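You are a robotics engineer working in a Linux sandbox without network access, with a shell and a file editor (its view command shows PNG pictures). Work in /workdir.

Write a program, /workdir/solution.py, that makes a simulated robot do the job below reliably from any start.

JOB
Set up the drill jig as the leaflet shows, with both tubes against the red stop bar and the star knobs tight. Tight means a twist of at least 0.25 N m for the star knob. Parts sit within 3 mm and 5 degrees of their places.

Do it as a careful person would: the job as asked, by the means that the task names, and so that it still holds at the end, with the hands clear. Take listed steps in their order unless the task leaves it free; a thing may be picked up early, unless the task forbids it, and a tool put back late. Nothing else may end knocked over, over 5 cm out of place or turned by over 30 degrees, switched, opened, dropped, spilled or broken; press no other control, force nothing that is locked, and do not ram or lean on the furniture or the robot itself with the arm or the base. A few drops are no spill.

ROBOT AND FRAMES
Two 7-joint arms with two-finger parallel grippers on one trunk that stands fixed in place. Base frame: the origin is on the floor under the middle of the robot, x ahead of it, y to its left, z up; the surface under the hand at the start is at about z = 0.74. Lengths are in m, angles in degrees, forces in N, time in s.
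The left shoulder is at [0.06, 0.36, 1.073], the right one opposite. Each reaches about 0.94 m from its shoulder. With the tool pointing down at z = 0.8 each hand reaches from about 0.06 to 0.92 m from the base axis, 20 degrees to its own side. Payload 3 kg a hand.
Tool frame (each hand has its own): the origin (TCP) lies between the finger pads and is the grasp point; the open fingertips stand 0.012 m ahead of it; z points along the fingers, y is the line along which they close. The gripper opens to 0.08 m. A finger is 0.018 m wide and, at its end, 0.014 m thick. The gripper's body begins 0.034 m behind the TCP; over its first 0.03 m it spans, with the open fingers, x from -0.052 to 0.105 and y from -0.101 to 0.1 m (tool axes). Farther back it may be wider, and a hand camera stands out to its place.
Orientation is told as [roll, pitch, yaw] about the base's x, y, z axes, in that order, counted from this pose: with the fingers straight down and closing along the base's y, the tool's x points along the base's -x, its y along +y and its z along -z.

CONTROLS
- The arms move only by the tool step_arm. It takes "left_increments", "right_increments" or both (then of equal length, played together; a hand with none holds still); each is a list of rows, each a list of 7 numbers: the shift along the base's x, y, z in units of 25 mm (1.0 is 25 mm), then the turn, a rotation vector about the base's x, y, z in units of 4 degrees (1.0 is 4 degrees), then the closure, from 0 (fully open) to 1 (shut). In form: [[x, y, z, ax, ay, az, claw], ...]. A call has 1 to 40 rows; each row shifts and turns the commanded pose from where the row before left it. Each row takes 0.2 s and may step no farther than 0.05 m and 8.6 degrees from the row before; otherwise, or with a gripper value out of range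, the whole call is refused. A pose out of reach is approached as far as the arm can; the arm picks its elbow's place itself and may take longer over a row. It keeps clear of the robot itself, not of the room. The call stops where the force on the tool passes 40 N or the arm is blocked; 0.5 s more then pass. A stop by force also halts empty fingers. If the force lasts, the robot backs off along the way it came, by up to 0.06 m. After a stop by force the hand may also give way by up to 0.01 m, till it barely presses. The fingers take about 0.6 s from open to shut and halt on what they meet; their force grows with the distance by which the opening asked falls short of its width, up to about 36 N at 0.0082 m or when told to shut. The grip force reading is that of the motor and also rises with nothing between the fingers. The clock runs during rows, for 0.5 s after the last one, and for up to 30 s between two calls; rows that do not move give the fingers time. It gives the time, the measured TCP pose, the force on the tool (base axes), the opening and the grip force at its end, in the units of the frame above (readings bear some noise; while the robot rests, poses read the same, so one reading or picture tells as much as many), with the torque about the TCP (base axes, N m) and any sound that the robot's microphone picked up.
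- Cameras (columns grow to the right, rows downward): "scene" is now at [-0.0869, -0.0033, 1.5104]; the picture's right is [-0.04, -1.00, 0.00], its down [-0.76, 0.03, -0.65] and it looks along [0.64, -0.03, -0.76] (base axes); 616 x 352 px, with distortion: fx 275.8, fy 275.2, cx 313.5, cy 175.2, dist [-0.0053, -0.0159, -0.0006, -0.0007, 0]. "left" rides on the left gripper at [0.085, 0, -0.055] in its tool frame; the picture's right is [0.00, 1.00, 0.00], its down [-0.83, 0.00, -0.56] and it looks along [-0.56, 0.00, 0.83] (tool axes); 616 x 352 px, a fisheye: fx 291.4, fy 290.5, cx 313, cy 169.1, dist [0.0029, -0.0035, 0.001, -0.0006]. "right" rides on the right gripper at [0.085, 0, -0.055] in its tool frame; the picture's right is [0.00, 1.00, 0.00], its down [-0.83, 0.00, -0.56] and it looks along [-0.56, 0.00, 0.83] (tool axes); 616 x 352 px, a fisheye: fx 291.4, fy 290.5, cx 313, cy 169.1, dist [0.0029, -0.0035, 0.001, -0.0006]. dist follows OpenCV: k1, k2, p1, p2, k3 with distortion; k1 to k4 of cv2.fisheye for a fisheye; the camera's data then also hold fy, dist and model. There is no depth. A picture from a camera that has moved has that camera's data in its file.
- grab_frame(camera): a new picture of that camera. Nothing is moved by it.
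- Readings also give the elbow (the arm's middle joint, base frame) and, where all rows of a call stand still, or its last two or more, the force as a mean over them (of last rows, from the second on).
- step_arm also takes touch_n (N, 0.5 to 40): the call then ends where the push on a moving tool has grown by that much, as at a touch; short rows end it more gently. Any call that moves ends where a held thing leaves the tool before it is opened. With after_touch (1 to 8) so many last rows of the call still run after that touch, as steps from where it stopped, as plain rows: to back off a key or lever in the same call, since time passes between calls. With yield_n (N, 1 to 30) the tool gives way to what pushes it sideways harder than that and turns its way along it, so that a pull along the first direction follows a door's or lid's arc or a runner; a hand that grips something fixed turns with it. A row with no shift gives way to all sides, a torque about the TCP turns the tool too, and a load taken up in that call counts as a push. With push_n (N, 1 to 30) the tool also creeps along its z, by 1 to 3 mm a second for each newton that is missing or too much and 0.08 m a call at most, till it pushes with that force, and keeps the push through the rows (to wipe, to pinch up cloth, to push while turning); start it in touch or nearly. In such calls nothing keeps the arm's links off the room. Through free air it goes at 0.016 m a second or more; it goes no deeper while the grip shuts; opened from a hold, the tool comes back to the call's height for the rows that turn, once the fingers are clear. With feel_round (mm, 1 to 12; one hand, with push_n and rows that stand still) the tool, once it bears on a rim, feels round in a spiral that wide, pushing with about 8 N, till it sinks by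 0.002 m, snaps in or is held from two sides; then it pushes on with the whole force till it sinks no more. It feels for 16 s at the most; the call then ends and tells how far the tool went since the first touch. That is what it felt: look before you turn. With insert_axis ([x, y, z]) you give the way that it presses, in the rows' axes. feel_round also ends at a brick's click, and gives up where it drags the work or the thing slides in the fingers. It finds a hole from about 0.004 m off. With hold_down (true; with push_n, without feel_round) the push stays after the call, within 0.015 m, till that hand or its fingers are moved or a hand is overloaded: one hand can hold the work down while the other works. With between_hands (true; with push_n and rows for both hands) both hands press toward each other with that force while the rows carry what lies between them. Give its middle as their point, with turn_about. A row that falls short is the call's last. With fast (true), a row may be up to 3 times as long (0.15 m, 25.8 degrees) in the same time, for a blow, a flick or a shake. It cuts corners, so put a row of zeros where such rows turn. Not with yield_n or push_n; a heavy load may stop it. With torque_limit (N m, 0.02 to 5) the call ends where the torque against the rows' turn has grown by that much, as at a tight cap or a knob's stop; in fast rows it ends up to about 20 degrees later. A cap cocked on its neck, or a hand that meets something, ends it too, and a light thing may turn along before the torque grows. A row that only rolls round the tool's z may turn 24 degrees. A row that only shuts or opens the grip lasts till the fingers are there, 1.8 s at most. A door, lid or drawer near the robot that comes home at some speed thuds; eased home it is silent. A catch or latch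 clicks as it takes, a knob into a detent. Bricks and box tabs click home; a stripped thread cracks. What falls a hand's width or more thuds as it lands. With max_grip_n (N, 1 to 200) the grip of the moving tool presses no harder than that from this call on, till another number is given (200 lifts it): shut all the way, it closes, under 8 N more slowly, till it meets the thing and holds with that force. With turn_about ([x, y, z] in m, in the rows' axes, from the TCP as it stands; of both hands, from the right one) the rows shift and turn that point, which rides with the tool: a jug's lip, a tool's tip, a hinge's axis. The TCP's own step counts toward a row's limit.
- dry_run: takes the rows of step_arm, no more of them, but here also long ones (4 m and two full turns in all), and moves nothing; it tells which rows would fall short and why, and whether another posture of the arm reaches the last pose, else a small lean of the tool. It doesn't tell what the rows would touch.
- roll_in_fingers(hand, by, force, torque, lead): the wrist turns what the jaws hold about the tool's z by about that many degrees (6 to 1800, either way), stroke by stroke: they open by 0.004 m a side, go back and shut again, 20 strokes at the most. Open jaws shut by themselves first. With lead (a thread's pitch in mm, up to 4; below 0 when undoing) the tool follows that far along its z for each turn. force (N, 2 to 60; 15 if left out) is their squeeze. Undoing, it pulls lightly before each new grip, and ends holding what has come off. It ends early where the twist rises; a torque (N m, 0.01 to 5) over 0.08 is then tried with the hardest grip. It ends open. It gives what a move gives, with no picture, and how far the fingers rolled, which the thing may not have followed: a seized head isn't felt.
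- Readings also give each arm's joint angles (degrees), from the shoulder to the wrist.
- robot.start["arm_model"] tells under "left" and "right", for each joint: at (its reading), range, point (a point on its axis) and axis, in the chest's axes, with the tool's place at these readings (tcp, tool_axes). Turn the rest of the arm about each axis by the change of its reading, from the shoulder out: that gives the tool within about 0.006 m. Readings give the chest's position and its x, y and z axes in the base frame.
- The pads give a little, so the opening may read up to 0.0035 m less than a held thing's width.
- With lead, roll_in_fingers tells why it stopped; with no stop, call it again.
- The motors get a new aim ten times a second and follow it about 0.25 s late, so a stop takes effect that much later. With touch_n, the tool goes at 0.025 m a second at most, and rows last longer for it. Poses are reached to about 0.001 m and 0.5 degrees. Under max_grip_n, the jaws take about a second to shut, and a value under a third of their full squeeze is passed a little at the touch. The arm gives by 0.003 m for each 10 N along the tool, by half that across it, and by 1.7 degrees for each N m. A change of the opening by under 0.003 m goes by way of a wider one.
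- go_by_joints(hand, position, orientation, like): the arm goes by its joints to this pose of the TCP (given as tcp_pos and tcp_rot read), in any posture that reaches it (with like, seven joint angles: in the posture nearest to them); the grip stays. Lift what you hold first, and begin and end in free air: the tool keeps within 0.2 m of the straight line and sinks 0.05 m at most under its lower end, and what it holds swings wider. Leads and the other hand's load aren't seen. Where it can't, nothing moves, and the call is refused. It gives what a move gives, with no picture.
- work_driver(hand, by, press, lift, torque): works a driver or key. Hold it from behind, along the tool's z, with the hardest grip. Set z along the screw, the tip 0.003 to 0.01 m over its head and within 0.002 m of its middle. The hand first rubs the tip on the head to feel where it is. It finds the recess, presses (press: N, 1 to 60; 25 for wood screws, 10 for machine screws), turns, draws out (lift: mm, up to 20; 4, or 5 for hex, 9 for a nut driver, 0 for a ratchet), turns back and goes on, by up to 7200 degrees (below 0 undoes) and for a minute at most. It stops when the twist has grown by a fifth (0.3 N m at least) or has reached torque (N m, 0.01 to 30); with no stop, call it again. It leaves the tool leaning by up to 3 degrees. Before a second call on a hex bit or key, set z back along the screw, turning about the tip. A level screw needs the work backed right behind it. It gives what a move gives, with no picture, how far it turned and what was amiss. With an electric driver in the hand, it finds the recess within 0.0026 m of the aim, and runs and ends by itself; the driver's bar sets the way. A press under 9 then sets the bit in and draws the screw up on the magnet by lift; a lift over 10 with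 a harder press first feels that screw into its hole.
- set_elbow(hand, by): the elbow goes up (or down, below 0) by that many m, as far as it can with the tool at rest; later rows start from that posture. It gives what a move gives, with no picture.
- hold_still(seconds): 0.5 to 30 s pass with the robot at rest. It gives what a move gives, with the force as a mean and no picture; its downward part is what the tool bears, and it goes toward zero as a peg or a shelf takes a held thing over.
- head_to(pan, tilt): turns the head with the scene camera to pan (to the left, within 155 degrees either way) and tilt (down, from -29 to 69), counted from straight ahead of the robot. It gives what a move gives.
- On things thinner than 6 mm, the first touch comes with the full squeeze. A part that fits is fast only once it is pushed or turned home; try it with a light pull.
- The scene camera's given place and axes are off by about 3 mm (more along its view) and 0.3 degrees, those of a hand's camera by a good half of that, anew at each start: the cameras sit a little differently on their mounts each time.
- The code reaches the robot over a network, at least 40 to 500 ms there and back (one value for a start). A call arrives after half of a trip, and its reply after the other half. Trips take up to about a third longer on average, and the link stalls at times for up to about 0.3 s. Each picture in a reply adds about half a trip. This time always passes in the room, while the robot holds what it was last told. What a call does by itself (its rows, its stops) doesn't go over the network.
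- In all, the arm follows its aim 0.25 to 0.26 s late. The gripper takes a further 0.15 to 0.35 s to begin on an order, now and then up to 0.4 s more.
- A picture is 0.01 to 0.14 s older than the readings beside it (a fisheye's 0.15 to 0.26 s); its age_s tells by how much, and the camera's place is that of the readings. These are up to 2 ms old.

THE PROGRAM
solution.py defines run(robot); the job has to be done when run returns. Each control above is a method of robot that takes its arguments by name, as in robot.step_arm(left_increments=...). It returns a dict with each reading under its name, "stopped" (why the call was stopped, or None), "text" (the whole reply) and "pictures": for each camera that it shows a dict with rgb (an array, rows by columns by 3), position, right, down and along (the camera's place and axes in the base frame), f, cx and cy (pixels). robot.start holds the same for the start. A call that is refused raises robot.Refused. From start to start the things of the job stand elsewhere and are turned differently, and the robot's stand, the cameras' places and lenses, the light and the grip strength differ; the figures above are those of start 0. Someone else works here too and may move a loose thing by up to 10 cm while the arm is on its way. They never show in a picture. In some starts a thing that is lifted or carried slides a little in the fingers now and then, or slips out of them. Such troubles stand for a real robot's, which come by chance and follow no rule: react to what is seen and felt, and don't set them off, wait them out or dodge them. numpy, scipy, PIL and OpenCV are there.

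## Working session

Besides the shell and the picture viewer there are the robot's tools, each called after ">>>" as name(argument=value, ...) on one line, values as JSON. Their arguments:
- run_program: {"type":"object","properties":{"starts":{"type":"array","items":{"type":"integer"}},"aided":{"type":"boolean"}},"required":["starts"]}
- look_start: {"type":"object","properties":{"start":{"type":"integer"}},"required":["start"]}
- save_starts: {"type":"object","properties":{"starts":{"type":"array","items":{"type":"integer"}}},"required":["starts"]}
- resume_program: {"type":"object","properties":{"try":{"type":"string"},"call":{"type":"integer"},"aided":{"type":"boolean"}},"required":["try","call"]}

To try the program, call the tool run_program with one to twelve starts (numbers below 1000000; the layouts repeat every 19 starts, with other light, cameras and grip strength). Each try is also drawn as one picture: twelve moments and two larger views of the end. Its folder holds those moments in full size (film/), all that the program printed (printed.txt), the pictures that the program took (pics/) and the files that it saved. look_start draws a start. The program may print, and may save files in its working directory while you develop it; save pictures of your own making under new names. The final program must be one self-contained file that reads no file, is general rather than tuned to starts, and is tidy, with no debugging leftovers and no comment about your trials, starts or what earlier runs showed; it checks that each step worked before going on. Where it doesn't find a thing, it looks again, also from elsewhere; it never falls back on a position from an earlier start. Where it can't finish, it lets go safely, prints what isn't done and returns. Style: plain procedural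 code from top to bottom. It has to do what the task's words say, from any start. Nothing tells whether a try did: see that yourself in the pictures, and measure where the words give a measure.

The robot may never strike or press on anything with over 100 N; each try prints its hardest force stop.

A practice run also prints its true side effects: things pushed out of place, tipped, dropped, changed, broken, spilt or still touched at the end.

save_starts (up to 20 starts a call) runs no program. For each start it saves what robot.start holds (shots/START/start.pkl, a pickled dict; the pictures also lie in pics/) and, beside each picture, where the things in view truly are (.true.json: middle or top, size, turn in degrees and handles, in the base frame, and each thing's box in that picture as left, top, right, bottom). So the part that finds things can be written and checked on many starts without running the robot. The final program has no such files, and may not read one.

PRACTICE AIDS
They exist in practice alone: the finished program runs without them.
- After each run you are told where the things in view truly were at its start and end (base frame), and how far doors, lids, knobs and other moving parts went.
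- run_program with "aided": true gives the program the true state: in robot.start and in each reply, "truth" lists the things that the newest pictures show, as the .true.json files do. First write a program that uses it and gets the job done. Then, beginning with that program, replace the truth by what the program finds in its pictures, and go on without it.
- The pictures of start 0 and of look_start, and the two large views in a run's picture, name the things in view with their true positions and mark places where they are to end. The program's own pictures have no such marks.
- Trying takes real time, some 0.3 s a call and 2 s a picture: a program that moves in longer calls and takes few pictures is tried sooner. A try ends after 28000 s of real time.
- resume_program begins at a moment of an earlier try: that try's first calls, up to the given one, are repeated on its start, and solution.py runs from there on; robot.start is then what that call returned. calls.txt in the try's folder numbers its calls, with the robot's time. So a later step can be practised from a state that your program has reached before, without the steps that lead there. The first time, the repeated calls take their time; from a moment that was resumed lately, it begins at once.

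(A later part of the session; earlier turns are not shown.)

>>> run_program(starts=[95,97,99,101,103,105], aided=true)

```text
start 95: the program ran to its end; ended at 4084 s after 1517 calls; force stops 0; side effects: jig knob on the floor; picture: runs/029_start95/film.png
truly, at the start (base frame, m): tube saddle middle [0.458, 0.071, 0.755], turned -23.0 degrees; tube saddle middle [0.72, 0.203, 0.755], turned -38.0 degrees; tube saddle middle [0.515, 0.266, 0.755], turned -85.0 degrees; tube saddle middle [0.63, 0.269, 0.755], turned -63.0 degrees; stop bar middle [0.462, 0.179, 0.762], turned -91.0 degrees; undrilled tube middle [0.64, -0.3, 0.77], turned -90.0 degrees; undrilled tube middle [0.749, -0.341, 0.752], turned 80.0 degrees; clamp strap middle [0.43, 0.283, 0.748], turned 174.0 degrees; drill bush middle [0.436, -0.353, 0.751], turned -126.0 degrees; drill bush middle [0.726, -0.07, 0.749], turned -92.0 degrees; clamp strap middle [0.735, 0.409, 0.748], turned -31.0 degrees; drill bush middle [0.748, -0.095, 0.751], turned 76.0 degrees; drill bush middle [0.42, -0.128, 0.751], turned -4.0 degrees; star knob middle [0.438, -0.248, 0.758], turned 121.0 degrees; star knob middle [0.552, -0.441, 0.758], turned -125.0 degrees
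truly, at the end (base frame, m): tube saddle middle [0.654, 0.08, 0.771], turned 90.0 degrees; tube saddle middle [0.654, -0.08, 0.771], turned -90.0 degrees; tube saddle middle [0.586, -0.08, 0.771], turned 90.0 degrees; tube saddle middle [0.586, 0.08, 0.771], turned 90.0 degrees; stop bar middle [0.62, 0.109, 0.779], turned 90.0 degrees; undrilled tube middle [0.654, 0.001, 0.79], turned -90.0 degrees; undrilled tube middle [0.586, 0.001, 0.79], turned 90.0 degrees; clamp strap middle [0.621, 0.042, 0.807], turned -89.0 degrees; drill bush middle [0.655, 0.042, 0.815], turned -113.0 degrees; drill bush middle [0.587, 0.041, 0.815], turned -128.0 degrees; clamp strap middle [0.619, -0.042, 0.807], turned -91.0 degrees; drill bush middle [0.653, -0.043, 0.815], turned 50.0 degrees; drill bush middle [0.586, -0.041, 0.815], turned 113.0 degrees; star knob middle [0.62, 0.042, 0.833], turned 98.0 degrees; star knob middle [0.351, -0.719, 0.014], turned 88.0 degrees
Not done: the star knob at (0, -42) mm on the plate.

start 97: the program ran to its end; ended at 3237 s after 1288 calls; force stops 0; side effects: none; picture: runs/029_start97/film.png
truly, at the start (base frame, m): tube saddle middle [0.62, 0.05, 0.755], turned -30.0 degrees; tube saddle middle [0.557, -0.061, 0.755], turned 8.0 degrees; tube saddle middle [0.719, 0.467, 0.755], turned 154.0 degrees; tube saddle middle [0.639, 0.265, 0.755], turned 169.0 degrees; stop bar middle [0.765, 0.216, 0.762], turned 97.0 degrees; undrilled tube middle [0.79, -0.3, 0.77], turned -90.0 degrees; undrilled tube middle [0.85, -0.3, 0.77], turned -90.0 degrees; clamp strap middle [0.848, 0.301, 0.748], turned -84.0 degrees; drill bush middle [0.607, 0.126, 0.751], turned 66.0 degrees; drill bush middle [0.693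, -0.436, 0.751], turned -100.0 degrees; clamp strap middle [0.726, 0.359, 0.748], turned -32.0 degrees; drill bush middle [0.918, -0.178, 0.751], turned -147.0 degrees; drill bush middle [0.737, -0.424, 0.751], turned 148.0 degrees; star knob middle [0.639, -0.066, 0.758], turned -154.0 degrees; star knob middle [0.581, -0.33, 0.758], turned 0.0 degrees
truly, at the end (base frame, m): tube saddle middle [0.736, -0.08, 0.771], turned -90.0 degrees; tube saddle middle [0.804, 0.081, 0.771], turned -90.0 degrees; tube saddle middle [0.804, -0.079, 0.771], turned -90.0 degrees; tube saddle middle [0.736, 0.08, 0.771], turned -90.0 degrees; stop bar middle [0.77, 0.109, 0.779], turned 90.0 degrees; undrilled tube middle [0.804, 0.001, 0.79], turned -90.0 degrees; undrilled tube middle [0.972, -0.033, 0.752], turned -82.0 degrees; clamp strap middle [0.848, 0.301, 0.748], turned -84.0 degrees; drill bush middle [0.607, 0.126, 0.751], turned 66.0 degrees; drill bush middle [0.693, -0.436, 0.751], turned -100.0 degrees; clamp strap middle [0.726, 0.359, 0.748], turned -32.0 degrees; drill bush middle [0.918, -0.178, 0.751], turned -147.0 degrees; drill bush middle [0.737, -0.424, 0.751], turned 148.0 degrees; star knob middle [0.639, -0.066, 0.758], turned -154.0 degrees; star knob middle [0.581, -0.33, 0.758], turned 0.0 degrees
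Not done: the tube at (-34, 0.8) mm on the plate.
Not done: the strap at (0, 42) mm on the plate.
Not done: the strap at (0, -42) mm on the plate.
Not done: the black bush at (34, 42) mm on the plate.
Not done: the black bush at (-34, 42) mm on the plate.
Not done: the brass bush at (34, -42) mm on the plate.
Not done: the brass bush at (-34, -42) mm on the plate.
Not done: the star knob at (0, 42) mm on the plate.
Not done: the star knob at (0, -42) mm on the plate.

start 99: the program ran to its end; ended at 1752 s after 773 calls; force stops 0; side effects: none; picture: runs/029_start99/film.png
truly, at the start (base frame, m): tube saddle middle [0.715, 0.019, 0.755], turned 170.0 degrees; tube saddle middle [0.436, -0.057, 0.755], turned -95.0 degrees; tube saddle middle [0.526, 0.204, 0.755], turned -49.0 degrees; tube saddle middle [0.45, 0.437, 0.755], turned 171.0 degrees; stop bar middle [0.459, 0.106, 0.762], turned 129.0 degrees; undrilled tube middle [0.64, -0.3, 0.77], turned -90.0 degrees; undrilled tube middle [0.781, -0.341, 0.752], turned -75.0 degrees; clamp strap middle [0.715, 0.484, 0.748], turned -50.0 degrees; drill bush middle [0.585, -0.418, 0.751], turned -122.0 degrees; drill bush middle [0.418, -0.166, 0.751], turned -128.0 degrees; clamp strap middle [0.459, 0.329, 0.748], turned -43.0 degrees; drill bush middle [0.632, -0.171, 0.749], turned 179.0 degrees; drill bush middle [0.607, -0.217, 0.749], turned -90.0 degrees; star knob middle [0.499, -0.25, 0.763], turned -90.0 degrees; star knob middle [0.5, -0.352, 0.763], turned -91.0 degrees; leaflet middle [0.865, 0.003, 0.873], turned -92.0 degrees
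truly, at the end (base frame, m): tube saddle middle [0.586, -0.079, 0.771], turned 90.0 degrees; tube saddle middle [0.654, -0.08, 0.771], turned -90.0 degrees; tube saddle middle [0.586, 0.08, 0.771], turned 90.0 degrees; tube saddle middle [0.654, 0.08, 0.771], turned 90.0 degrees; stop bar middle [0.62, 0.109, 0.778], turned -90.0 degrees; undrilled tube middle [0.654, 0.001, 0.79], turned -90.0 degrees; undrilled tube middle [0.586, 0.001, 0.79], turned -90.0 degrees; clamp strap middle [0.619, -0.042, 0.806], turned -90.0 degrees; drill bush middle [0.654, 0.042, 0.815], turned 104.0 degrees; drill bush middle [0.586, 0.042, 0.815], turned 173.0 degrees; clamp strap middle [0.619, 0.042, 0.807], turned -91.0 degrees; drill bush middle [0.653, -0.041, 0.815], turned -23.0 degrees; drill bush middle [0.586, -0.042, 0.815], turned -129.0 degrees; star knob middle [0.62, 0.042, 0.833], turned -81.0 degrees; star knob middle [0.62, -0.042, 0.833], turned -70.0 degrees

start 101: the program ran to its end; ended at 2126 s after 794 calls; force stops 0; side effects: none; picture: runs/029_start101/film.png
truly, at the start (base frame, m): tube saddle middle [0.48, 0.487, 0.755], turned -105.0 degrees; tube saddle middle [0.561, 0.46, 0.755], turned 145.0 degrees; tube saddle middle [0.54, 0.578, 0.755], turned -74.0 degrees; tube saddle middle [0.576, 0.346, 0.755], turned -98.0 degrees; stop bar middle [0.727, 0.324, 0.762], turned 90.0 degrees; undrilled tube middle [0.69, -0.15, 0.77], turned -90.0 degrees; undrilled tube middle [0.75, -0.15, 0.77], turned -90.0 degrees; clamp strap middle [0.65, 0.554, 0.748], turned -117.0 degrees; drill bush middle [0.575, 0.224, 0.751], turned 123.0 degrees; drill bush middle [0.567, -0.025, 0.749], turned 34.0 degrees; clamp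 strap middle [0.766, 0.399, 0.748], turned 133.0 degrees; drill bush middle [0.579, 0.09, 0.751], turned 98.0 degrees; drill bush middle [0.457, 0.058, 0.751], turned -35.0 degrees; star knob middle [0.512, 0.011, 0.758], turned 16.0 degrees; star knob middle [0.475, -0.14, 0.758], turned -62.0 degrees
truly, at the end (base frame, m): tube saddle middle [0.704, 0.23, 0.771], turned 90.0 degrees; tube saddle middle [0.704, 0.07, 0.771], turned -90.0 degrees; tube saddle middle [0.636, 0.07, 0.771], turned 90.0 degrees; tube saddle middle [0.636, 0.23, 0.771], turned 90.0 degrees; stop bar middle [0.65, 0.339, 0.748], turned -90.0 degrees; undrilled tube middle [0.69, -0.15, 0.77], turned -90.0 degrees; undrilled tube middle [0.75, -0.15, 0.77], turned -90.0 degrees; clamp strap middle [0.65, 0.554, 0.748], turned -117.0 degrees; drill bush middle [0.575, 0.224, 0.751], turned 123.0 degrees; drill bush middle [0.567, -0.025, 0.749], turned 34.0 degrees; clamp strap middle [0.766, 0.399, 0.748], turned 133.0 degrees; drill bush middle [0.579, 0.09, 0.751], turned 98.0 degrees; drill bush middle [0.457, 0.058, 0.751], turned -35.0 degrees; star knob middle [0.512, 0.011, 0.758], turned 16.0 degrees; star knob middle [0.475, -0.14, 0.758], turned -62.0 degrees
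Not done: the stop bar at (0, 108.5) mm on the plate.
Not done: the tube at (34, 1.2) mm on the plate.
Not done: the tube at (-34, 0.8) mm on the plate.
Not done: the strap at (0, 42) mm on the plate.
Not done: the strap at (0, -42) mm on the plate.
Not done: the black bush at (34, 42) mm on the plate.
Not done: the black bush at (-34, 42) mm on the plate.
Not done: the brass bush at (34, -42) mm on the plate.
Not done: the brass bush at (-34, -42) mm on the plate.
Not done: the star knob at (0, 42) mm on the plate.
Not done: the star knob at (0, -42) mm on the plate.

start 103: the program ran to its end; ended at 2077 s after 839 calls; force stops 1, the hardest at 40 N; side effects: none; picture: runs/029_start103/film.png
truly, at the start (base frame, m): tube saddle middle [0.28, 0.138, 0.755], turned -106.0 degrees; tube saddle middle [0.392, 0.43, 0.755], turned 51.0 degrees; tube saddle middle [0.299, 0.518, 0.755], turned -23.0 degrees; tube saddle middle [0.269, 0.25, 0.755], turned 156.0 degrees; stop bar middle [0.453, 0.238, 0.762], turned -96.0 degrees; undrilled tube middle [0.398, -0.254, 0.766], turned -89.0 degrees; undrilled tube middle [0.55, -0.25, 0.77], turned -90.0 degrees; clamp strap middle [0.392, 0.336, 0.748], turned -30.0 degrees; drill bush middle [0.36, -0.011, 0.751], turned 87.0 degrees; drill bush middle [0.654, -0.234, 0.751], turned 172.0 degrees; clamp strap middle [0.615, 0.12, 0.748], turned 171.0 degrees; drill bush middle [0.335, 0.06, 0.751], turned 54.0 degrees; drill bush middle [0.61, -0.007, 0.751], turned 95.0 degrees; star knob middle [0.305, -0.107, 0.758], turned 5.0 degrees; star knob middle [0.274, -0.22, 0.758], turned -127.0 degrees; leaflet middle [0.782, 0.068, 0.873], turned -84.0 degrees
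truly, at the end (base frame, m): tube saddle middle [0.504, 0.13, 0.771], turned -90.0 degrees; tube saddle middle [0.504, -0.03, 0.771], turned 90.0 degrees; tube saddle middle [0.436, -0.03, 0.771], turned 90.0 degrees; tube saddle middle [0.436, 0.13, 0.771], turned 90.0 degrees; stop bar middle [0.47, 0.159, 0.779], turned -90.0 degrees; undrilled tube middle [0.436, 0.051, 0.79], turned -90.0 degrees; undrilled tube middle [0.504, 0.051, 0.79], turned -90.0 degrees; clamp strap middle [0.47, 0.092, 0.806], turned -90.0 degrees; drill bush middle [0.505, 0.092, 0.815], turned 67.0 degrees; drill bush middle [0.436, 0.092, 0.815], turned -68.0 degrees; clamp strap middle [0.47, 0.008, 0.806], turned 89.0 degrees; drill bush middle [0.504, 0.007, 0.815], turned -157.0 degrees; drill bush middle [0.436, 0.009, 0.815], turned 10.0 degrees; star knob middle [0.47, 0.092, 0.833], turned -78.0 degrees; star knob middle [0.47, 0.008, 0.833], turned 164.0 degrees

start 105: the program ran to its end; ended at 4312 s after 1594 calls; force stops 0; side effects: none; picture: runs/029_start105/film.png
truly, at the start (base frame, m): tube saddle middle [0.708, 0.383, 0.755], turned 160.0 degrees; tube saddle middle [0.43, 0.024, 0.755], turned 99.0 degrees; tube saddle middle [0.485, 0.321, 0.755], turned -179.0 degrees; tube saddle middle [0.431, 0.12, 0.755], turned -81.0 degrees; stop bar middle [0.636, 0.201, 0.762], turned -91.0 degrees; undrilled tube middle [0.59, -0.3, 0.77], turned -90.0 degrees; undrilled tube middle [0.65, -0.3, 0.77], turned -90.0 degrees; clamp strap middle [0.697, 0.113, 0.748], turned 42.0 degrees; drill bush middle [0.462, -0.21, 0.756], turned 92.0 degrees; drill bush middle [0.362, -0.321, 0.751], turned -5.0 degrees; clamp strap middle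 [0.492, 0.203, 0.748], turned -119.0 degrees; drill bush middle [0.392, -0.125, 0.751], turned -41.0 degrees; drill bush middle [0.446, -0.104, 0.751], turned 5.0 degrees; star knob middle [0.387, -0.198, 0.758], turned -169.0 degrees; star knob middle [0.392, -0.392, 0.758], turned -116.0 degrees; leaflet middle [0.875, -0.084, 0.873], turned -94.0 degrees
truly, at the end (base frame, m): tube saddle middle [0.604, 0.08, 0.771], turned -90.0 degrees; tube saddle middle [0.536, -0.08, 0.771], turned 90.0 degrees; tube saddle middle [0.604, -0.08, 0.771], turned -90.0 degrees; tube saddle middle [0.536, 0.08, 0.771], turned 90.0 degrees; stop bar middle [0.57, 0.109, 0.778], turned 90.0 degrees; undrilled tube middle [0.604, 0.0, 0.79], turned -90.0 degrees; undrilled tube middle [0.536, 0.001, 0.79], turned 90.0 degrees; clamp strap middle [0.57, -0.042, 0.807], turned 90.0 degrees; drill bush middle [0.604, 0.041, 0.815], turned 123.0 degrees; drill bush middle [0.535, 0.042, 0.815], turned 39.0 degrees; clamp strap middle [0.569, 0.042, 0.806], turned -90.0 degrees; drill bush middle [0.604, -0.043, 0.815], turned -114.0 degrees; drill bush middle [0.536, -0.043, 0.815], turned -12.0 degrees; star knob middle [0.577, -0.006, 0.774], turned -173.0 degrees; star knob middle [0.57, 0.042, 0.833], turned 10.0 degrees
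Not done: the star knob at (0, -42) mm on the plate.
```

```bash
cd /workdir; grep -n "DROPPED\|plan  ->\|hunt close\|refit stop\|set_down\|move_part  ->\|held thing\|STOP\|pick_up" runs/029_start101/log.txt | awk -F: '$1>78' | sed 's/stop bar:loose//; s/stopped in row [0-9]* (\(left\|right\) hand): //' | cut -c1-235 | head -60
```

```text
82: [191 408s] move_part  -> True 
85: [191 408s] plan  -> (0.00188, saddle:looseP[552.9, 638.0, 740.1][0, 0, 126], {left c0.0 w24/44 P[552.9, 638.0, 757.6][0, 0, 36]}, {left c0.0 w24/31 P[636.3, 70.1, 773.5][0, 0, -180]}, True) 
89:  [203 436s] pick_up  -> P[-0.2, 0.0, 17.8][-180, 0, -90] 
93:   [212 456s] step_arm {'touch_n': 6} LP[-34.0, -79.8, 23.5][0, 0, 180] F[-1.0, -1.2, -1.4] op23.9 g43 STOP touch 
97: [217 465s] move_part  -> True 
100: [217 465s] plan  -> (0.00188, P[726.7, 323.8, 740.1][0, 0, 90], {left c0.0 w16/36 P[726.7, 323.8, 782.1][0, 0, 0]}, {left c0.0 w16/23 P[669.7, 258.6, 798.1][0, 0, -180]}, True) 
102:   [221 474s] refit stop bar 1 moved [0.4 0.1 0. ] [0. 0. 0.] score 1.04 P[727.0, 324.0, 740.1][0, 0, 90]
104:  [228 492s] pick_up  -> P[-0.1, 0.0, 42.6][-180, 0, -90] 
106:    [234 504s] DROPPED at row 21 LP[5.5, 116.8, 125.5][-3, -1, -158] F[-1.0, -0.5, 0.2] op0.1 g32
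109: [236 507s] move_part  -> False 
111:  [248 531s] refit stop bar 3 moved [0.6 0.5 2.5] [-0.  0. -0.] score 0.27 P[670.2, 259.2, 758.6][0, 0, 90]
113:  [260 573s] hunt close stop bar TRUE [4, 164, 0] tilt 114 | 0.89/1.9/114L
115: [260 573s] plan  -> None cpu5
118:  [272 605s] step_arm {'touch_n': 4} LP[5.6, 164.2, 27.8][0, 0, 45] F[0.3, 0.6, -0.2] op0.0 g33 STOP touch 
123:  [299 680s] hunt close stop bar TRUE [5, 165, 0] tilt 113 | 0.90/1.9/113L  0.12/50.3/100L
125: [299 680s] plan  -> None cpu8
128:  [306 710s] step_arm {'touch_n': 4} LP[6.3, 164.5, 26.7][0, 0, 0] F[-0.2, 1.5, 0.8] op0.3 g31 STOP touch 
133:  [333 788s] hunt close stop bar TRUE [4, 166, 0] tilt 113 | 0.90/1.7/112L
135: [333 788s] plan  -> None cpu5
142:  [366 891s] hunt close stop bar TRUE [4, 173, -8] tilt 90 | 0.99/0.6/90
144: [366 891s] plan  -> None cpu6
147:  [375 920s] step_arm {'touch_n': 4} LP[4.2, 172.0, 12.1][0, 0, 90] F[0.1, 0.6, -0.4] op0.0 g33 STOP touch 
152:  [402 1001s] hunt close stop bar TRUE [-1, 177, -8] tilt 90 | 1.04/0.6/90
168: [445 1073s] plan  -> None cpu7
170:  [458 1127s] refit stop bar 3 moved [ 0.5 -2.7 -1.9] [-0.  -0.   0.2] score 0.27 P[670.2, 256.0, 754.2][0, 0, 90]
172:  [470 1177s] hunt close stop bar TRUE [-1, 177, -8] tilt 90 | 1.03/0.4/90
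174: [470 1177s] plan  -> None cpu7
178:  [481 1210s] step_arm {'touch_n': 4} LP[-1.8, 176.8, 12.1][0, 0, 180] F[0.2, -0.8, 1.1] op0.0 g33 STOP touch 
183:  [508 1289s] hunt close stop bar TRUE [-4, 179, -8] tilt 90 | 1.09/0.4/90
185: [508 1289s] plan  -> None cpu8
188:  [515 1320s] step_arm {'touch_n': 4} LP[-4.6, 177.8, 12.1][0, 0, -45] F[0.3, -0.3, -0.3] op0.0 g33 STOP touch 
193:  [542 1402s] hunt close stop bar TRUE [-15, 185, -8] tilt 90 | 1.11/0.1/89
195: [542 1402s] plan  -> None cpu5
198:  [550 1429s] step_arm {'touch_n': 4} LP[-14.4, 185.1, 11.9][0, 0, 45] F[0.5, 0.2, -0.7] op0.0 g30 STOP touch 
199:  [551 1430s] step_arm {'touch_n': 12} LP[-21.0, 187.9, 12.0][0, 0, 45] F[-0.3, -0.3, 0.4] op0.0 g31 STOP touch 
202:  [565 1454s] refit stop bar 3 moved [-0.5 -2.1  0.8] [-0.  -0.  -0.6] score 0.25 P[669.2, 256.6, 757.0][0, 0, 90]
204:  [577 1495s] hunt close stop bar TRUE [-16, 185, -8] tilt 90 | 1.12/0.4/89
206: [577 1495s] plan  -> None cpu6
209:  [583 1520s] step_arm {'touch_n': 4} LP[-15.1, 185.5, 12.2][0, 0, 0] F[0.6, 1.0, -0.2] op0.0 g33 STOP touch 
214:  [610 1590s] hunt close stop bar TRUE [-17, 186, -8] tilt 90 | 1.11/0.6/90
230: [653 1663s] plan  -> None cpu7
232:  [666 1717s] refit stop bar 3 moved [-1.1 -1.9 -2.3] [ 0.  -0.  -0.3] score 0.25 P[668.6, 256.8, 753.8][0, 0, 90]
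234:  [678 1762s] hunt close stop bar TRUE [-17, 186, -8] tilt 90 | 1.11/0.4/89
236: [678 1762s] plan  -> None cpu6
239:  [684 1788s] step_arm {'touch_n': 4} LP[-17.0, 186.1, 12.1][0, 0, -135] F[-0.4, 0.0, 0.4] op0.0 g28 STOP touch 
244:  [711 1867s] hunt close stop bar TRUE [-17, 187, -8] tilt 90 | 1.11/0.3/89
246: [711 1867s] plan  -> None cpu7
249:  [719 1896s] step_arm {'touch_n': 4} LP[-20.2, 191.4, 14.5][0, 20, -90] F[-0.4, 0.1, -0.5] op0.0 g30 STOP touch 
254:  [746 1978s] hunt close stop bar TRUE [-18, 187, -8] tilt 90 | 1.11/0.3/90
256: [746 1978s] plan  -> None cpu9
259:  [752 2008s] step_arm {'touch_n': 4} LP[-20.1, 191.1, 14.5][0, -20, 135] F[0.1, 0.2, -0.6] op0.0 g33 STOP touch 
264:  [784 2090s] hunt close stop bar TRUE [-19, 188, -8] tilt 90 | 1.11/0.3/89
266: [784 2090s] plan  -> None cpu7
269:  [790 2117s] step_arm {'touch_n': 4} LP[-21.3, 190.1, 15.1][0, 35, -135] F[-0.5, 0.1, 1.0] op0.0 g30 STOP touch 
```

```bash
cd /workdir && f() { grep -n "DROPPED\|plan  ->\|hunt close\|way_to_sweep\|set_down\|held thing\|passed\|pick_up  -> None\|SOUND\|put_in_place" runs/029_start$1/log.txt | awk -F: -v a=$2 '$1>a' | sed 's/[a-z ]*:loose//; s/stopped in row [0-9]* (\(left\|right\) hand): //' | cut -c1-${4:-200} | head -$3; }; grep -n DROPPED runs/029_start{95,97,105}/log.txt | cut -c1-120; f 97 135 22
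```

```text
runs/029_start95/log.txt:148:    [307 718s] DROPPED at row 8 RP[123.4, -234.5, 92.3][-7, -6, 86] F[-0.1, -0.5, 0.0] op0.
runs/029_start95/log.txt:186:    [394 919s] DROPPED at row 19 LP[23.4, 186.1, 102.7][11, -16, 12] F[0.4, -0.5, -1.0] op0
runs/029_start95/log.txt:289:    [781 2040s] DROPPED at row 10 LP[-27.1, 263.0, 118.8][10, 29, -105] F[0.3, 0.1, -0.7] o
runs/029_start95/log.txt:451:    [1140 2926s] DROPPED at row 10 RP[6.8, -385.6, 107.1][0, -18, -65] F[0.1, 0.1, 0.0] op0
runs/029_start95/log.txt:508:    [1268 3414s] DROPPED at row 2 RP[-76.8, -419.6, 95.0][5, 54, 68] F[-0.2, 0.2, 0.4] op0.
runs/029_start97/log.txt:154:    [359 795s] DROPPED at row 22 LP[-0.4, 117.1, 126.2][-7, 4, 0] F[-0.2, -0.1, -0.1] op0.1
runs/029_start97/log.txt:363:    [980 2586s] DROPPED at row 12 RP[54.1, -50.0, 118.0][-19, -10, 92] F[0.0, 0.1, -0.6] op
runs/029_start105/log.txt:107:    [231 527s] DROPPED at row 17 RP[130.3, -43.8, 117.2][-10, 11, 90] F[0.2, -0.5, -0.5] o
runs/029_start105/log.txt:202:    [450 1010s] DROPPED at row 6 LP[104.2, 66.1, 118.8][4, 20, -36] F[0.2, 0.7, 0.6] op0.1
runs/029_start105/log.txt:453:    [1150 3005s] DROPPED at row 18 RP[-7.0, 19.3, 158.8][-8, 18, 153] F[-0.7, 0.4, 1.3] op
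143:  [337 747s] put_in_place  -> True 
148: [342 754s] plan  -> (0.00223,P[764.3, 215.6, 740.1][0, 0, 97], {left c0.0 w16/36 P[764.3, 215.6, 782.1][0, 0, 7]}, {left c0.0 w16/23 P[770.0, 108.7, 798.2][0, 0, 0]}, True) 
154:    [359 795s] DROPPED at row 22 LP[-0.4, 117.1, 126.2][-7, 4, 0] F[-0.2, -0.1, -0.1] op0.1 g29
156:  [359 795s] put_in_place  -> False 
161:  [385 870s] hunt close stop bar TRUE [24, 134, 8] tilt 90 | 0.97/0.4/90
163: [385 870s] plan  -> None cpu4
164:  [385 870s] way_to_sweep  -> ({left c1.5 w0/0 P[793.8, 133.6, 790.4][0, 0, -45]}, 0.007, [-0.0676, 0.0181, 0.0]) 
172:  [418 977s] hunt close stop bar TRUE [20, 135, 8] tilt 90 | 0.98/0.5/90
174: [418 977s] plan  -> None cpu6
175:  [418 977s] way_to_sweep  -> ({left c2.5 w0/0 P[789.9, 134.5, 790.4][0, 0, 45]}, 0.007, [-0.0676, 0.0181, 0.0]) 
183:  [451 1083s] hunt close stop bar TRUE [13, 136, 8] tilt 90 | 0.96/0.4/90
185: [451 1083s] plan  -> None cpu5
186:  [451 1083s] way_to_sweep  -> ({left c3.5 w0/0 P[782.7, 136.3, 790.4][0, 0, -90]}, 0.007, [-0.0318, 0.0318, 0.0]) 
194:  [485 1192s] hunt close stop bar TRUE [12, 137, 8] tilt 90 | 0.94/0.2/90
196: [485 1192s] plan  -> None cpu7
197:  [485 1192s] way_to_sweep  -> ({right c3.7 w0/0 P[783.6, 136.0, 793.3][0, -35, 45]}, 0.007, [-0.0318, 0.0318, 0.0]) 
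205:  [522 1312s] hunt close stop bar TRUE [9, 139, 8] tilt 90 | 0.98/0.4/90
221: [566 1380s] plan  -> None cpu7
225:  [591 1484s] hunt close stop bar TRUE [9, 139, 8] tilt 90 | 1.00/0.7/90
227: [591 1484s] plan  -> None cpu7
228:  [591 1484s] way_to_sweep  -> ({left c4.5 w0/0 P[779.3, 139.6, 790.4][0, 0, -135]}, 0.007, [-0.0283, 0.0283, 0.0]) 
236:  [629 1599s] hunt close stop bar TRUE [8, 139, 8] tilt 90 | 0.98/0.8/90
```

```bash
cd /workdir; ls; ls src dev; wc -l src/*.py; cat dev/build.sh; ls runs | tail -20
```

```text
dev
my
pics
runs
shots
solution.py
src
start0
dev:
both.sh
build.sh
cal3.pkl
data.py
drop.py
ed.py
exp_survey.py
fit.py
gather.py
hunt_dev.py
mkdrop.sh
odd.sh
resume.py
run14.sh
show.py
slips.py
sol.py
t1.py
t10.py
t11.py
t12.py
t13.py
t14.py
t15.py
t16.py
t17.py
t18.py
t19.py
t2.py
t20.py
t21.py
t22.py
t23.py
t24.py
t25.py
t26.py
t27.py
t28.py
t29.py
t3.py
t30.py
t31.py
t32.py
t33.py
t34.py
t35.py
t36.py
t37.py
t38.py
t39.py
t4.py
t40.py
t41.py
t42.py
t43.py
t5.py
t6.py
t7.py
t8.py
t9.py
trace.py
vis.py
xlib.py

src:
10_geometry.py
20_camera.py
25_room.py
30_arm.py
35_find.py
37_hunt.py
40_setup.py
50_plan.py
60_handle.py
70_job.py
  283 src/10_geometry.py
  222 src/20_camera.py
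   57 src/25_room.py
  241 src/30_arm.py
  255 src/35_find.py
  109 src/37_hunt.py
  178 src/40_setup.py
  262 src/50_plan.py
  304 src/60_handle.py
  107 src/70_job.py
 2018 total
#!/bin/bash
# usage: build.sh [extra files...]
cd /workdir; cat src/*.py > dev/sol.py; cat src/*.py "$@" > solution.py; python3 -c "import ast;ast.parse(open('solution.py').read())"
027_start82
027_start83
027_start84
027_start85
027_start86
027_start98
028_start87
028_start88
028_start89
028_start90
028_start91
028_start92
028_start93
028_start94
029_start101
029_start103
029_start105
029_start95
029_start97
029_start99
```

```bash
cd /workdir; cat src/50_plan.py
```

```text
# ---------------------------------------------------------------------------- choosing a grasp

# Ways to grip a part, best first: the axis along which the fingers close, the part's width there,
# and where on the part the middle of the pads may go (x, y, z).
BUSH_GRIPS = (("x", 18.4, [(0, y, z) for y in (0, -4, 4) for z in (21.3, 18, 24.5, 14)]),
              ("x", 11.6, [(0, y, -0.5) for y in (0, -4, 4)] + [(0, 0, 2)]), ("z", 23, [(0, y, 11.5) for y in (0, -4, 4)]))
GRIPS = {"saddle": (("x", 24, [(0, 0, 13), (0, 0, 16)]),
                    ("y", 30, [(0, 0, 21.5), (0, 0, 26), (4, 0, 22), (-4, 0, 22)]),
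                    ("y", 54.7, [(x, 0, 4) for x in (0, -3, 3)])),
         "stop bar": (("x", 16, [(0, y, 37.5) for y in (0, -10, 10, -25, 25)] + [(0, 0, 43), (0, 0, 18)]),
                      ("z", 44.5, [(x, y, 22.25) for y in (0, -20, 20) for x in (-5, 5)])),
         "tube": (("x", 25, [(0, y, z) for z in (0, 3, 5) for y in (0, -20, 20, -40, 40, -60, 60)]),),
         "strap": (("x", 26, [(0, y, z) for z in (10.5, 13.5) for y in (0, -12, 12, -24, 24)] + [(0, 0, 3.5)]),
                   ("z", 12, [(x, 0, 10) for x in (0, -4, 4)])),
         "black bush": BUSH_GRIPS, "brass bush": BUSH_GRIPS,
         "star knob": (("x", 35, [(0, 0, 31), (0, 0, 35), (0, 0, 27)]),
                       ("x", 14, [(0, y, z) for z in (10, 5) for y in (0, -3, 3)]))}
CLOSING = {"x": np.eye(4), "y": turn("z", 90), "z": turn("y", 90) @ turn("x", 90)}
TILTS = sorted({*range(0, 360, 15), 5, 10, 22, 338, 350, 355})
PART_POINTS = {kind: skin(SHAPES[kind]["solids"], 5) for kind in COUNTS}
RELEASE_GAP = 0.0035


def grasps(kind, every):
    """Tool poses in the part's frame, each with a name, the width held and a cost: the plain one, or every one."""
    found = []
    for rank, (axis, width, places) in enumerate(GRIPS[kind]):
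        for place, tilt in itertools.product(places, TILTS):
            pose = shift(*np.multiply(place, MM)) @ CLOSING[axis] @ turn("x", tilt) @ shift(z=PAD_CENTRE)
            cost = rank + 0.3 * (place != places[0]) + math.dist(place, places[0]) / 20 + 0.7 * bool(tilt)
            found.append(((rank, place, tilt), pose @ turn("z", 90) @ DOWN, width * MM, cost))
    return found if every else found[:1]


def alike(kind, pose):
    """The poses that the part cannot be told from; of round parts, some that suit a grasp."""
    if kind == "tube":
        level = pose @ turn("y", math.degrees(math.atan2(pose[2, 0], pose[2, 2])))
        level = level if level[2, 2] > 0.5 else pose
        return [level @ turn("z", yaw) @ turn("y", roll) for yaw in (0, 180) for roll in (0, -8, 8, -18, 18, -30, 30)]
    if kind in ROUND and abs(pose[2, 2]) < 0.9:
        level = pose @ turn("z", math.degrees(math.atan2(-pose[2, 0], pose[2, 1])))
        return [level @ turn("z", yaw + roll) for yaw in (0, 180) for roll in (0, -15, 15)]
    return [pose @ turn("z", yaw) for yaw in range(0, 360, 15 if kind in ROUND else 180)]


def has_room(kind, pose, maps):
    return room_under(apply(pose, PART_POINTS[kind]), maps[1]).min() > -3 * MM


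def askew(kind, pose, maps):
    """The poses into which a long part is swung when the fingers close on it at a slant."""
    poses = []
    for sign in (1, -1) if kind in ("saddle", "stop bar", "strap") else ():
        for degrees in range(10, 51, 10):
            if not has_room(kind, turned(kind, pose, sign * degrees), maps):
                break
            poses += alike(kind, turned(kind, pose, sign * degrees))
    return poses


def approach_width(tool, width, maps, maps_without):
    """The opening with which to come down on a part that stands in the first maps, and the clearance."""
    best = (-1, width)
    shut = min(8, clearance(tool, width, maps_without))
    for wider in np.minimum(0.08, width + np.array([20, 14, 9, 30, 42, 56]) * MM):
        if best[0] < shut:
            best = max(best, (min(shut, clearance(tool, wider, maps)), wider), key=lambda item: item[0])
    return best[::-1]


def holds(poses, choices, maps_without, maps=None):
    """For each hand and grasp, the cheapest way to hold a part at one of the poses.

    With maps that hold the part too, it is to be picked up there; otherwise it is to be let go there.
    """
    options = []
    for pose, (name, grasp, width, cost) in itertools.product(poses, choices):
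        tool = pose @ grasp
        if tool[2, 2] > -0.25 or abs(tool[2, 1]) > 0.6:
            continue
        if maps is None:
            wider, clear = width + 2 * RELEASE_GAP, clearance(tool, width + 2 * RELEASE_GAP, maps_without)
        else:
            wider, clear = approach_width(tool, width, maps, maps_without)
        if clear >= 2:
            cost += 4 * ramp(clear, 8, 0) ** 2 + angle(tool[:3, 2], (0, 0, -1)) / 40 + 20 * ramp(wider - width, 0.02, 1)
            options.append({"name": name, "tool": tool, "part": pose, "grasp": grasp, "width": width,
                            "opening": wider, "cost": cost})
    best = {}
    for hand in HANDS if options else ():
        tools = np.array([option["tool"] for option in options])
        rough = np.round(np.c_[tools[:, :3, 3] / 0.02, tools[:, :3, :2].reshape(-1, 6) / 0.05])
        _, first, which = np.unique(rough, axis=0, return_index=True, return_inverse=True)
        angles, strain = postures(hand, tools[first])
        strain += [trouble(hand, tool) for tool in tools[first]]
        for option, i in zip(options, which.ravel()):
            cost = option["cost"] + strain[i]
            if cost < best.get((hand, *option["name"]), {"cost": 30})["cost"]:
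                best[(hand, *option["name"])] = dict(option, hand=hand, angles=angles[i], cost=cost)
    return best


def trouble(hand, tool):
    """The cost of reaching across to the other arm's side, and of having failed at such a pose before."""
    cost = 25 * ramp(-SIDE[hand] * tool[1, 3], 0.1, 0.4) ** 2
    for who, pose in world["failures"]:
        if who == hand and length(pose[:3, 3] - tool[:3, 3]) < 0.03:
            cost += 1 + 3 * (length(turn_between(pose, tool)) < 25)
    return cost


def pair_up(picks, puts, extra=0.0):
    """The cheapest way to pick and put with one hand and one grasp, as (cost, pick, put)."""
    pairs = [(picks[key]["cost"] + puts[key]["cost"] + extra, picks[key], puts[key]) for key in picks if key in puts]
    return min(pairs, key=lambda pair: pair[0], default=(np.inf, None, None))


def free_spots(kind, maps):
    """A place on the bare bench for each hand, in easy reach and far from other things."""
    room = cv2.distanceTransform((maps[0] < world["table"] + MM).astype(np.uint8), cv2.DIST_L2, 5) * CELL
    places = places_of(np.dstack(np.indices(room.shape)))
    room = np.minimum(room, from_edge(places) - 0.05)
    spots = []
    for hand in HANDS:
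        far = np.linalg.norm(places - (0.52, 0.2 * SIDE[hand]), axis=-1)
        merit = np.minimum(room, SHAPES[kind]["radius"] + 0.06) - 0.2 * far - (room < SHAPES[kind]["radius"] + 0.01)
        spots.append(shift(*places[np.unravel_index(merit.argmax(), merit.shape)], world["table"]))
    return spots


def resting_holds(kind, choices, maps):
    """The ways to set a part down at a free spot: for each, which way up it lies and the holds there."""
    return [(lie, holds(alike(kind, spot @ turn("z", yaw) @ rest)[::3 if kind in ROUND else 1], choices, maps))
            for spot in free_spots(kind, maps) for lie, (rest, repeat, _) in enumerate(LIES[kind])
            for yaw in range(0, repeat, 60)]


def with_slack(stop, most):
    """More holds for setting a part down: those in which it is let go at a slant, to drop flat."""
    more = {}
    for slack in sorted(range(-most, most + 1, 15), key=abs, reverse=True):
        for (*name, tilt), hold in stop.items():
            more[(*name, (tilt + slack) % 360)] = dict(hold, cost=hold["cost"] + abs(slack) / 10)
    return more


def ways_to_move(thing, goal, every, detours):
    """Moves for a loose part, as (cost, thing, pick, put, whether that is its goal).

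    On a detour the part is set down at a free spot, perhaps another way up, to be gripped afresh.
    """
    kind, maps = thing["kind"], height_maps(without(thing))
    choices = grasps(kind, every)
    picks = holds(alike(kind, thing["pose"]), choices, maps, world["maps"])
    puts = holds(alike(kind, goal), choices, maps)
    if kind == "star knob":
        puts = {key: put for key, put in puts.items() if key[1] == key[-1] == 0}
    found = [] if thing.get("leaning") else [pair_up(picks, puts) + (True,)]
    if detours:
        slanting = holds(askew(kind, thing["pose"], maps), choices, maps, world["maps"])
        stops = resting_holds(kind, choices, maps)
        drops = [with_slack(stop, LIES[kind][lie][2]) for lie, stop in stops]
        onward = [pair_up(stop, puts)[0] for _, stop in stops]
        for _ in range(2):
            onward = [min([direct] + [pair_up(stop, drop, 4 + rest)[0] for drop, rest in zip(drops, onward)])
                      for (_, stop), direct in zip(stops, onward)]
        for drop, rest in zip(drops, onward):
            found += [pair_up(picks, drop, 6 + rest) + (False,), pair_up(slanting, drop, 8 + rest) + (False,)]
    return [(cost, thing, pick, put, last) for cost, pick, put, last in found if np.isfinite(cost)]


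def ways_to_grip(thing, others):
    """Every hold with which the part can be lifted from among the other things."""
    kind, maps = thing["kind"], height_maps(others)
    poses = alike(kind, thing["pose"]) + askew(kind, thing["pose"], maps)
    return holds(poses, grasps(kind, True), maps, height_maps(others + [thing]))


def ways_aside(thing, extra=0.0):
    """Moves that take a loose part to a free spot."""
    picks = ways_to_grip(thing, without(thing))
    stops = resting_holds(thing["kind"], grasps(thing["kind"], True), world["maps"]) if picks else ()
    pairs = [pair_up(picks, stop, extra + 2 * lie) for lie, stop in stops]
    return [(cost, thing, pick, put, False) for cost, pick, put in pairs if pick]


def cheapest(moves):
    return min(moves, key=lambda move: move[0], default=None)


def plan(kind, goal):
    """The next move toward getting a part of this kind to the goal, or None."""
    world["maps"] = height_maps(world["things"])
    found = []
    for every, detours, good in ((False, False, 3), (True, False, 10), (True, True, np.inf)):
        for thing in parts("loose", kind):
            if not any(move[0] < min(good, 1.5 + 2 * every) for move in found):
                found += ways_to_move(thing, goal, every, detours)
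        if any(move[0] < good for move in found):
            return cheapest(found)
    for thing in parts("loose", kind):
        if not thing.get("moved"):
            found += ways_aside(thing)
        if not found and ways_to_grip(thing, parts("fixed") + parts("fitted")):
            for other in parts("loose"):
                gap = min(length(other["pose"][:2, 3] - pose[:2, 3]) for pose in (thing["pose"], goal))
                gap -= SHAPES[other["kind"]]["radius"]
                if other["kind"] != kind and gap < 0.11 and not other.get("moved"):
                    found += ways_aside(other, 200 * gap)
    return cheapest(found)


def crowding(points, heights):
    """How closely a part with these points is hemmed in once it has dropped onto what is under it."""
    points = points - (0, 0, max(0, room_under(points, heights).min()))
    around = (points[::len(points) // 40, None] + grid(36, 12)).reshape(-1, 3)
    around[:, 2] = points[:, 2].min() + 2 * MM
    return (-room_under(around, heights)).clip(0, 0.03).mean() / MM


def way_to_sweep(thing):
    """A stroke of the shut fingertips that brings a part into the open: as a hold, with its sinking and its way.

    The fingertips either push the part from behind or press on its top and drag it.
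    """
    maps, points = height_maps(without(thing)), apply(thing["pose"], PART_POINTS[thing["kind"]])
    middle, tips = middle_of(thing["kind"], thing["pose"]), hand_points(0)[:len(FINGER_POINTS)]
    caught = np.sum(room_under(points, maps[0]) < -3 * MM)
    strokes = []
    for yaw in range(0, 360, 15):
        way = turn("z", yaw)[:3, 0]
        for far in np.arange(5, 71, 5) * MM:
            if np.sum(room_under(points + far * way, maps[0]) < -3 * MM) > caught + 2:
                break
            if far > 12 * MM:
                end = middle + far * way
                strokes.append((crowding(points + far * way, maps[0]) + 40 * length(end[:2] - (0.5, 0)) ** 3 + 10 * far, yaw, far))
    for _, yaw, far in sorted(strokes)[:60]:
        way, local = turn("z", yaw)[:3, 0], apply(turn("z", -yaw), points - middle)
        top = middle[2] + local[np.abs(local[:, :2]).max(1) < 9 * MM, 2].max()
        behind = local[np.abs(local[:, 1]) < 12 * MM, 0].min() - 5 * MM
        choices = []
        for twist, tilt in itertools.product(range(0, 360, 45), (0, -20, 20, -35, 35)):
            attitude = turn("z", twist) @ turn("y", tilt) @ DOWN
            tip = apply(attitude, tips[tips[:, 2] > FINGERTIP - MM])
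            lowest = tip[tip[:, 2] < tip[:, 2].min() + MM].mean(0)
            starts = [(np.r_[middle[:2], top + 6 * MM] - lowest, 7 * MM, far)]
            starts += [(np.r_[middle[:2] + (behind - ((tip - lowest) @ way).max()) * way[:2], height] - lowest, 0, far + 5 * MM)
                       for height in np.arange(points[:, 2].min() + 4 * MM, top - 3 * MM, 5 * MM)]
            for place, sink, stroke in starts:
                tool = placed_at(attitude, place)
                if all(clearance(shift(*(s * stroke * way - (0, 0, sink))) @ tool, 0, maps) >= 2 for s in np.linspace(0, 1, 5)):
                    cost = 1.5 if sink else 100 * (place[2] + lowest[2] - points[:, 2].min())
                    choices.append(((len(choices), sink, *stroke * way), tool, 0, cost))
        options = holds([np.eye(4)], choices, world["maps"])
        if options:
            hold = min(options.values(), key=lambda hold: hold["cost"])
            return dict(hold, opening=0), hold["name"][1], np.array(hold["name"][2:])
    return None
```

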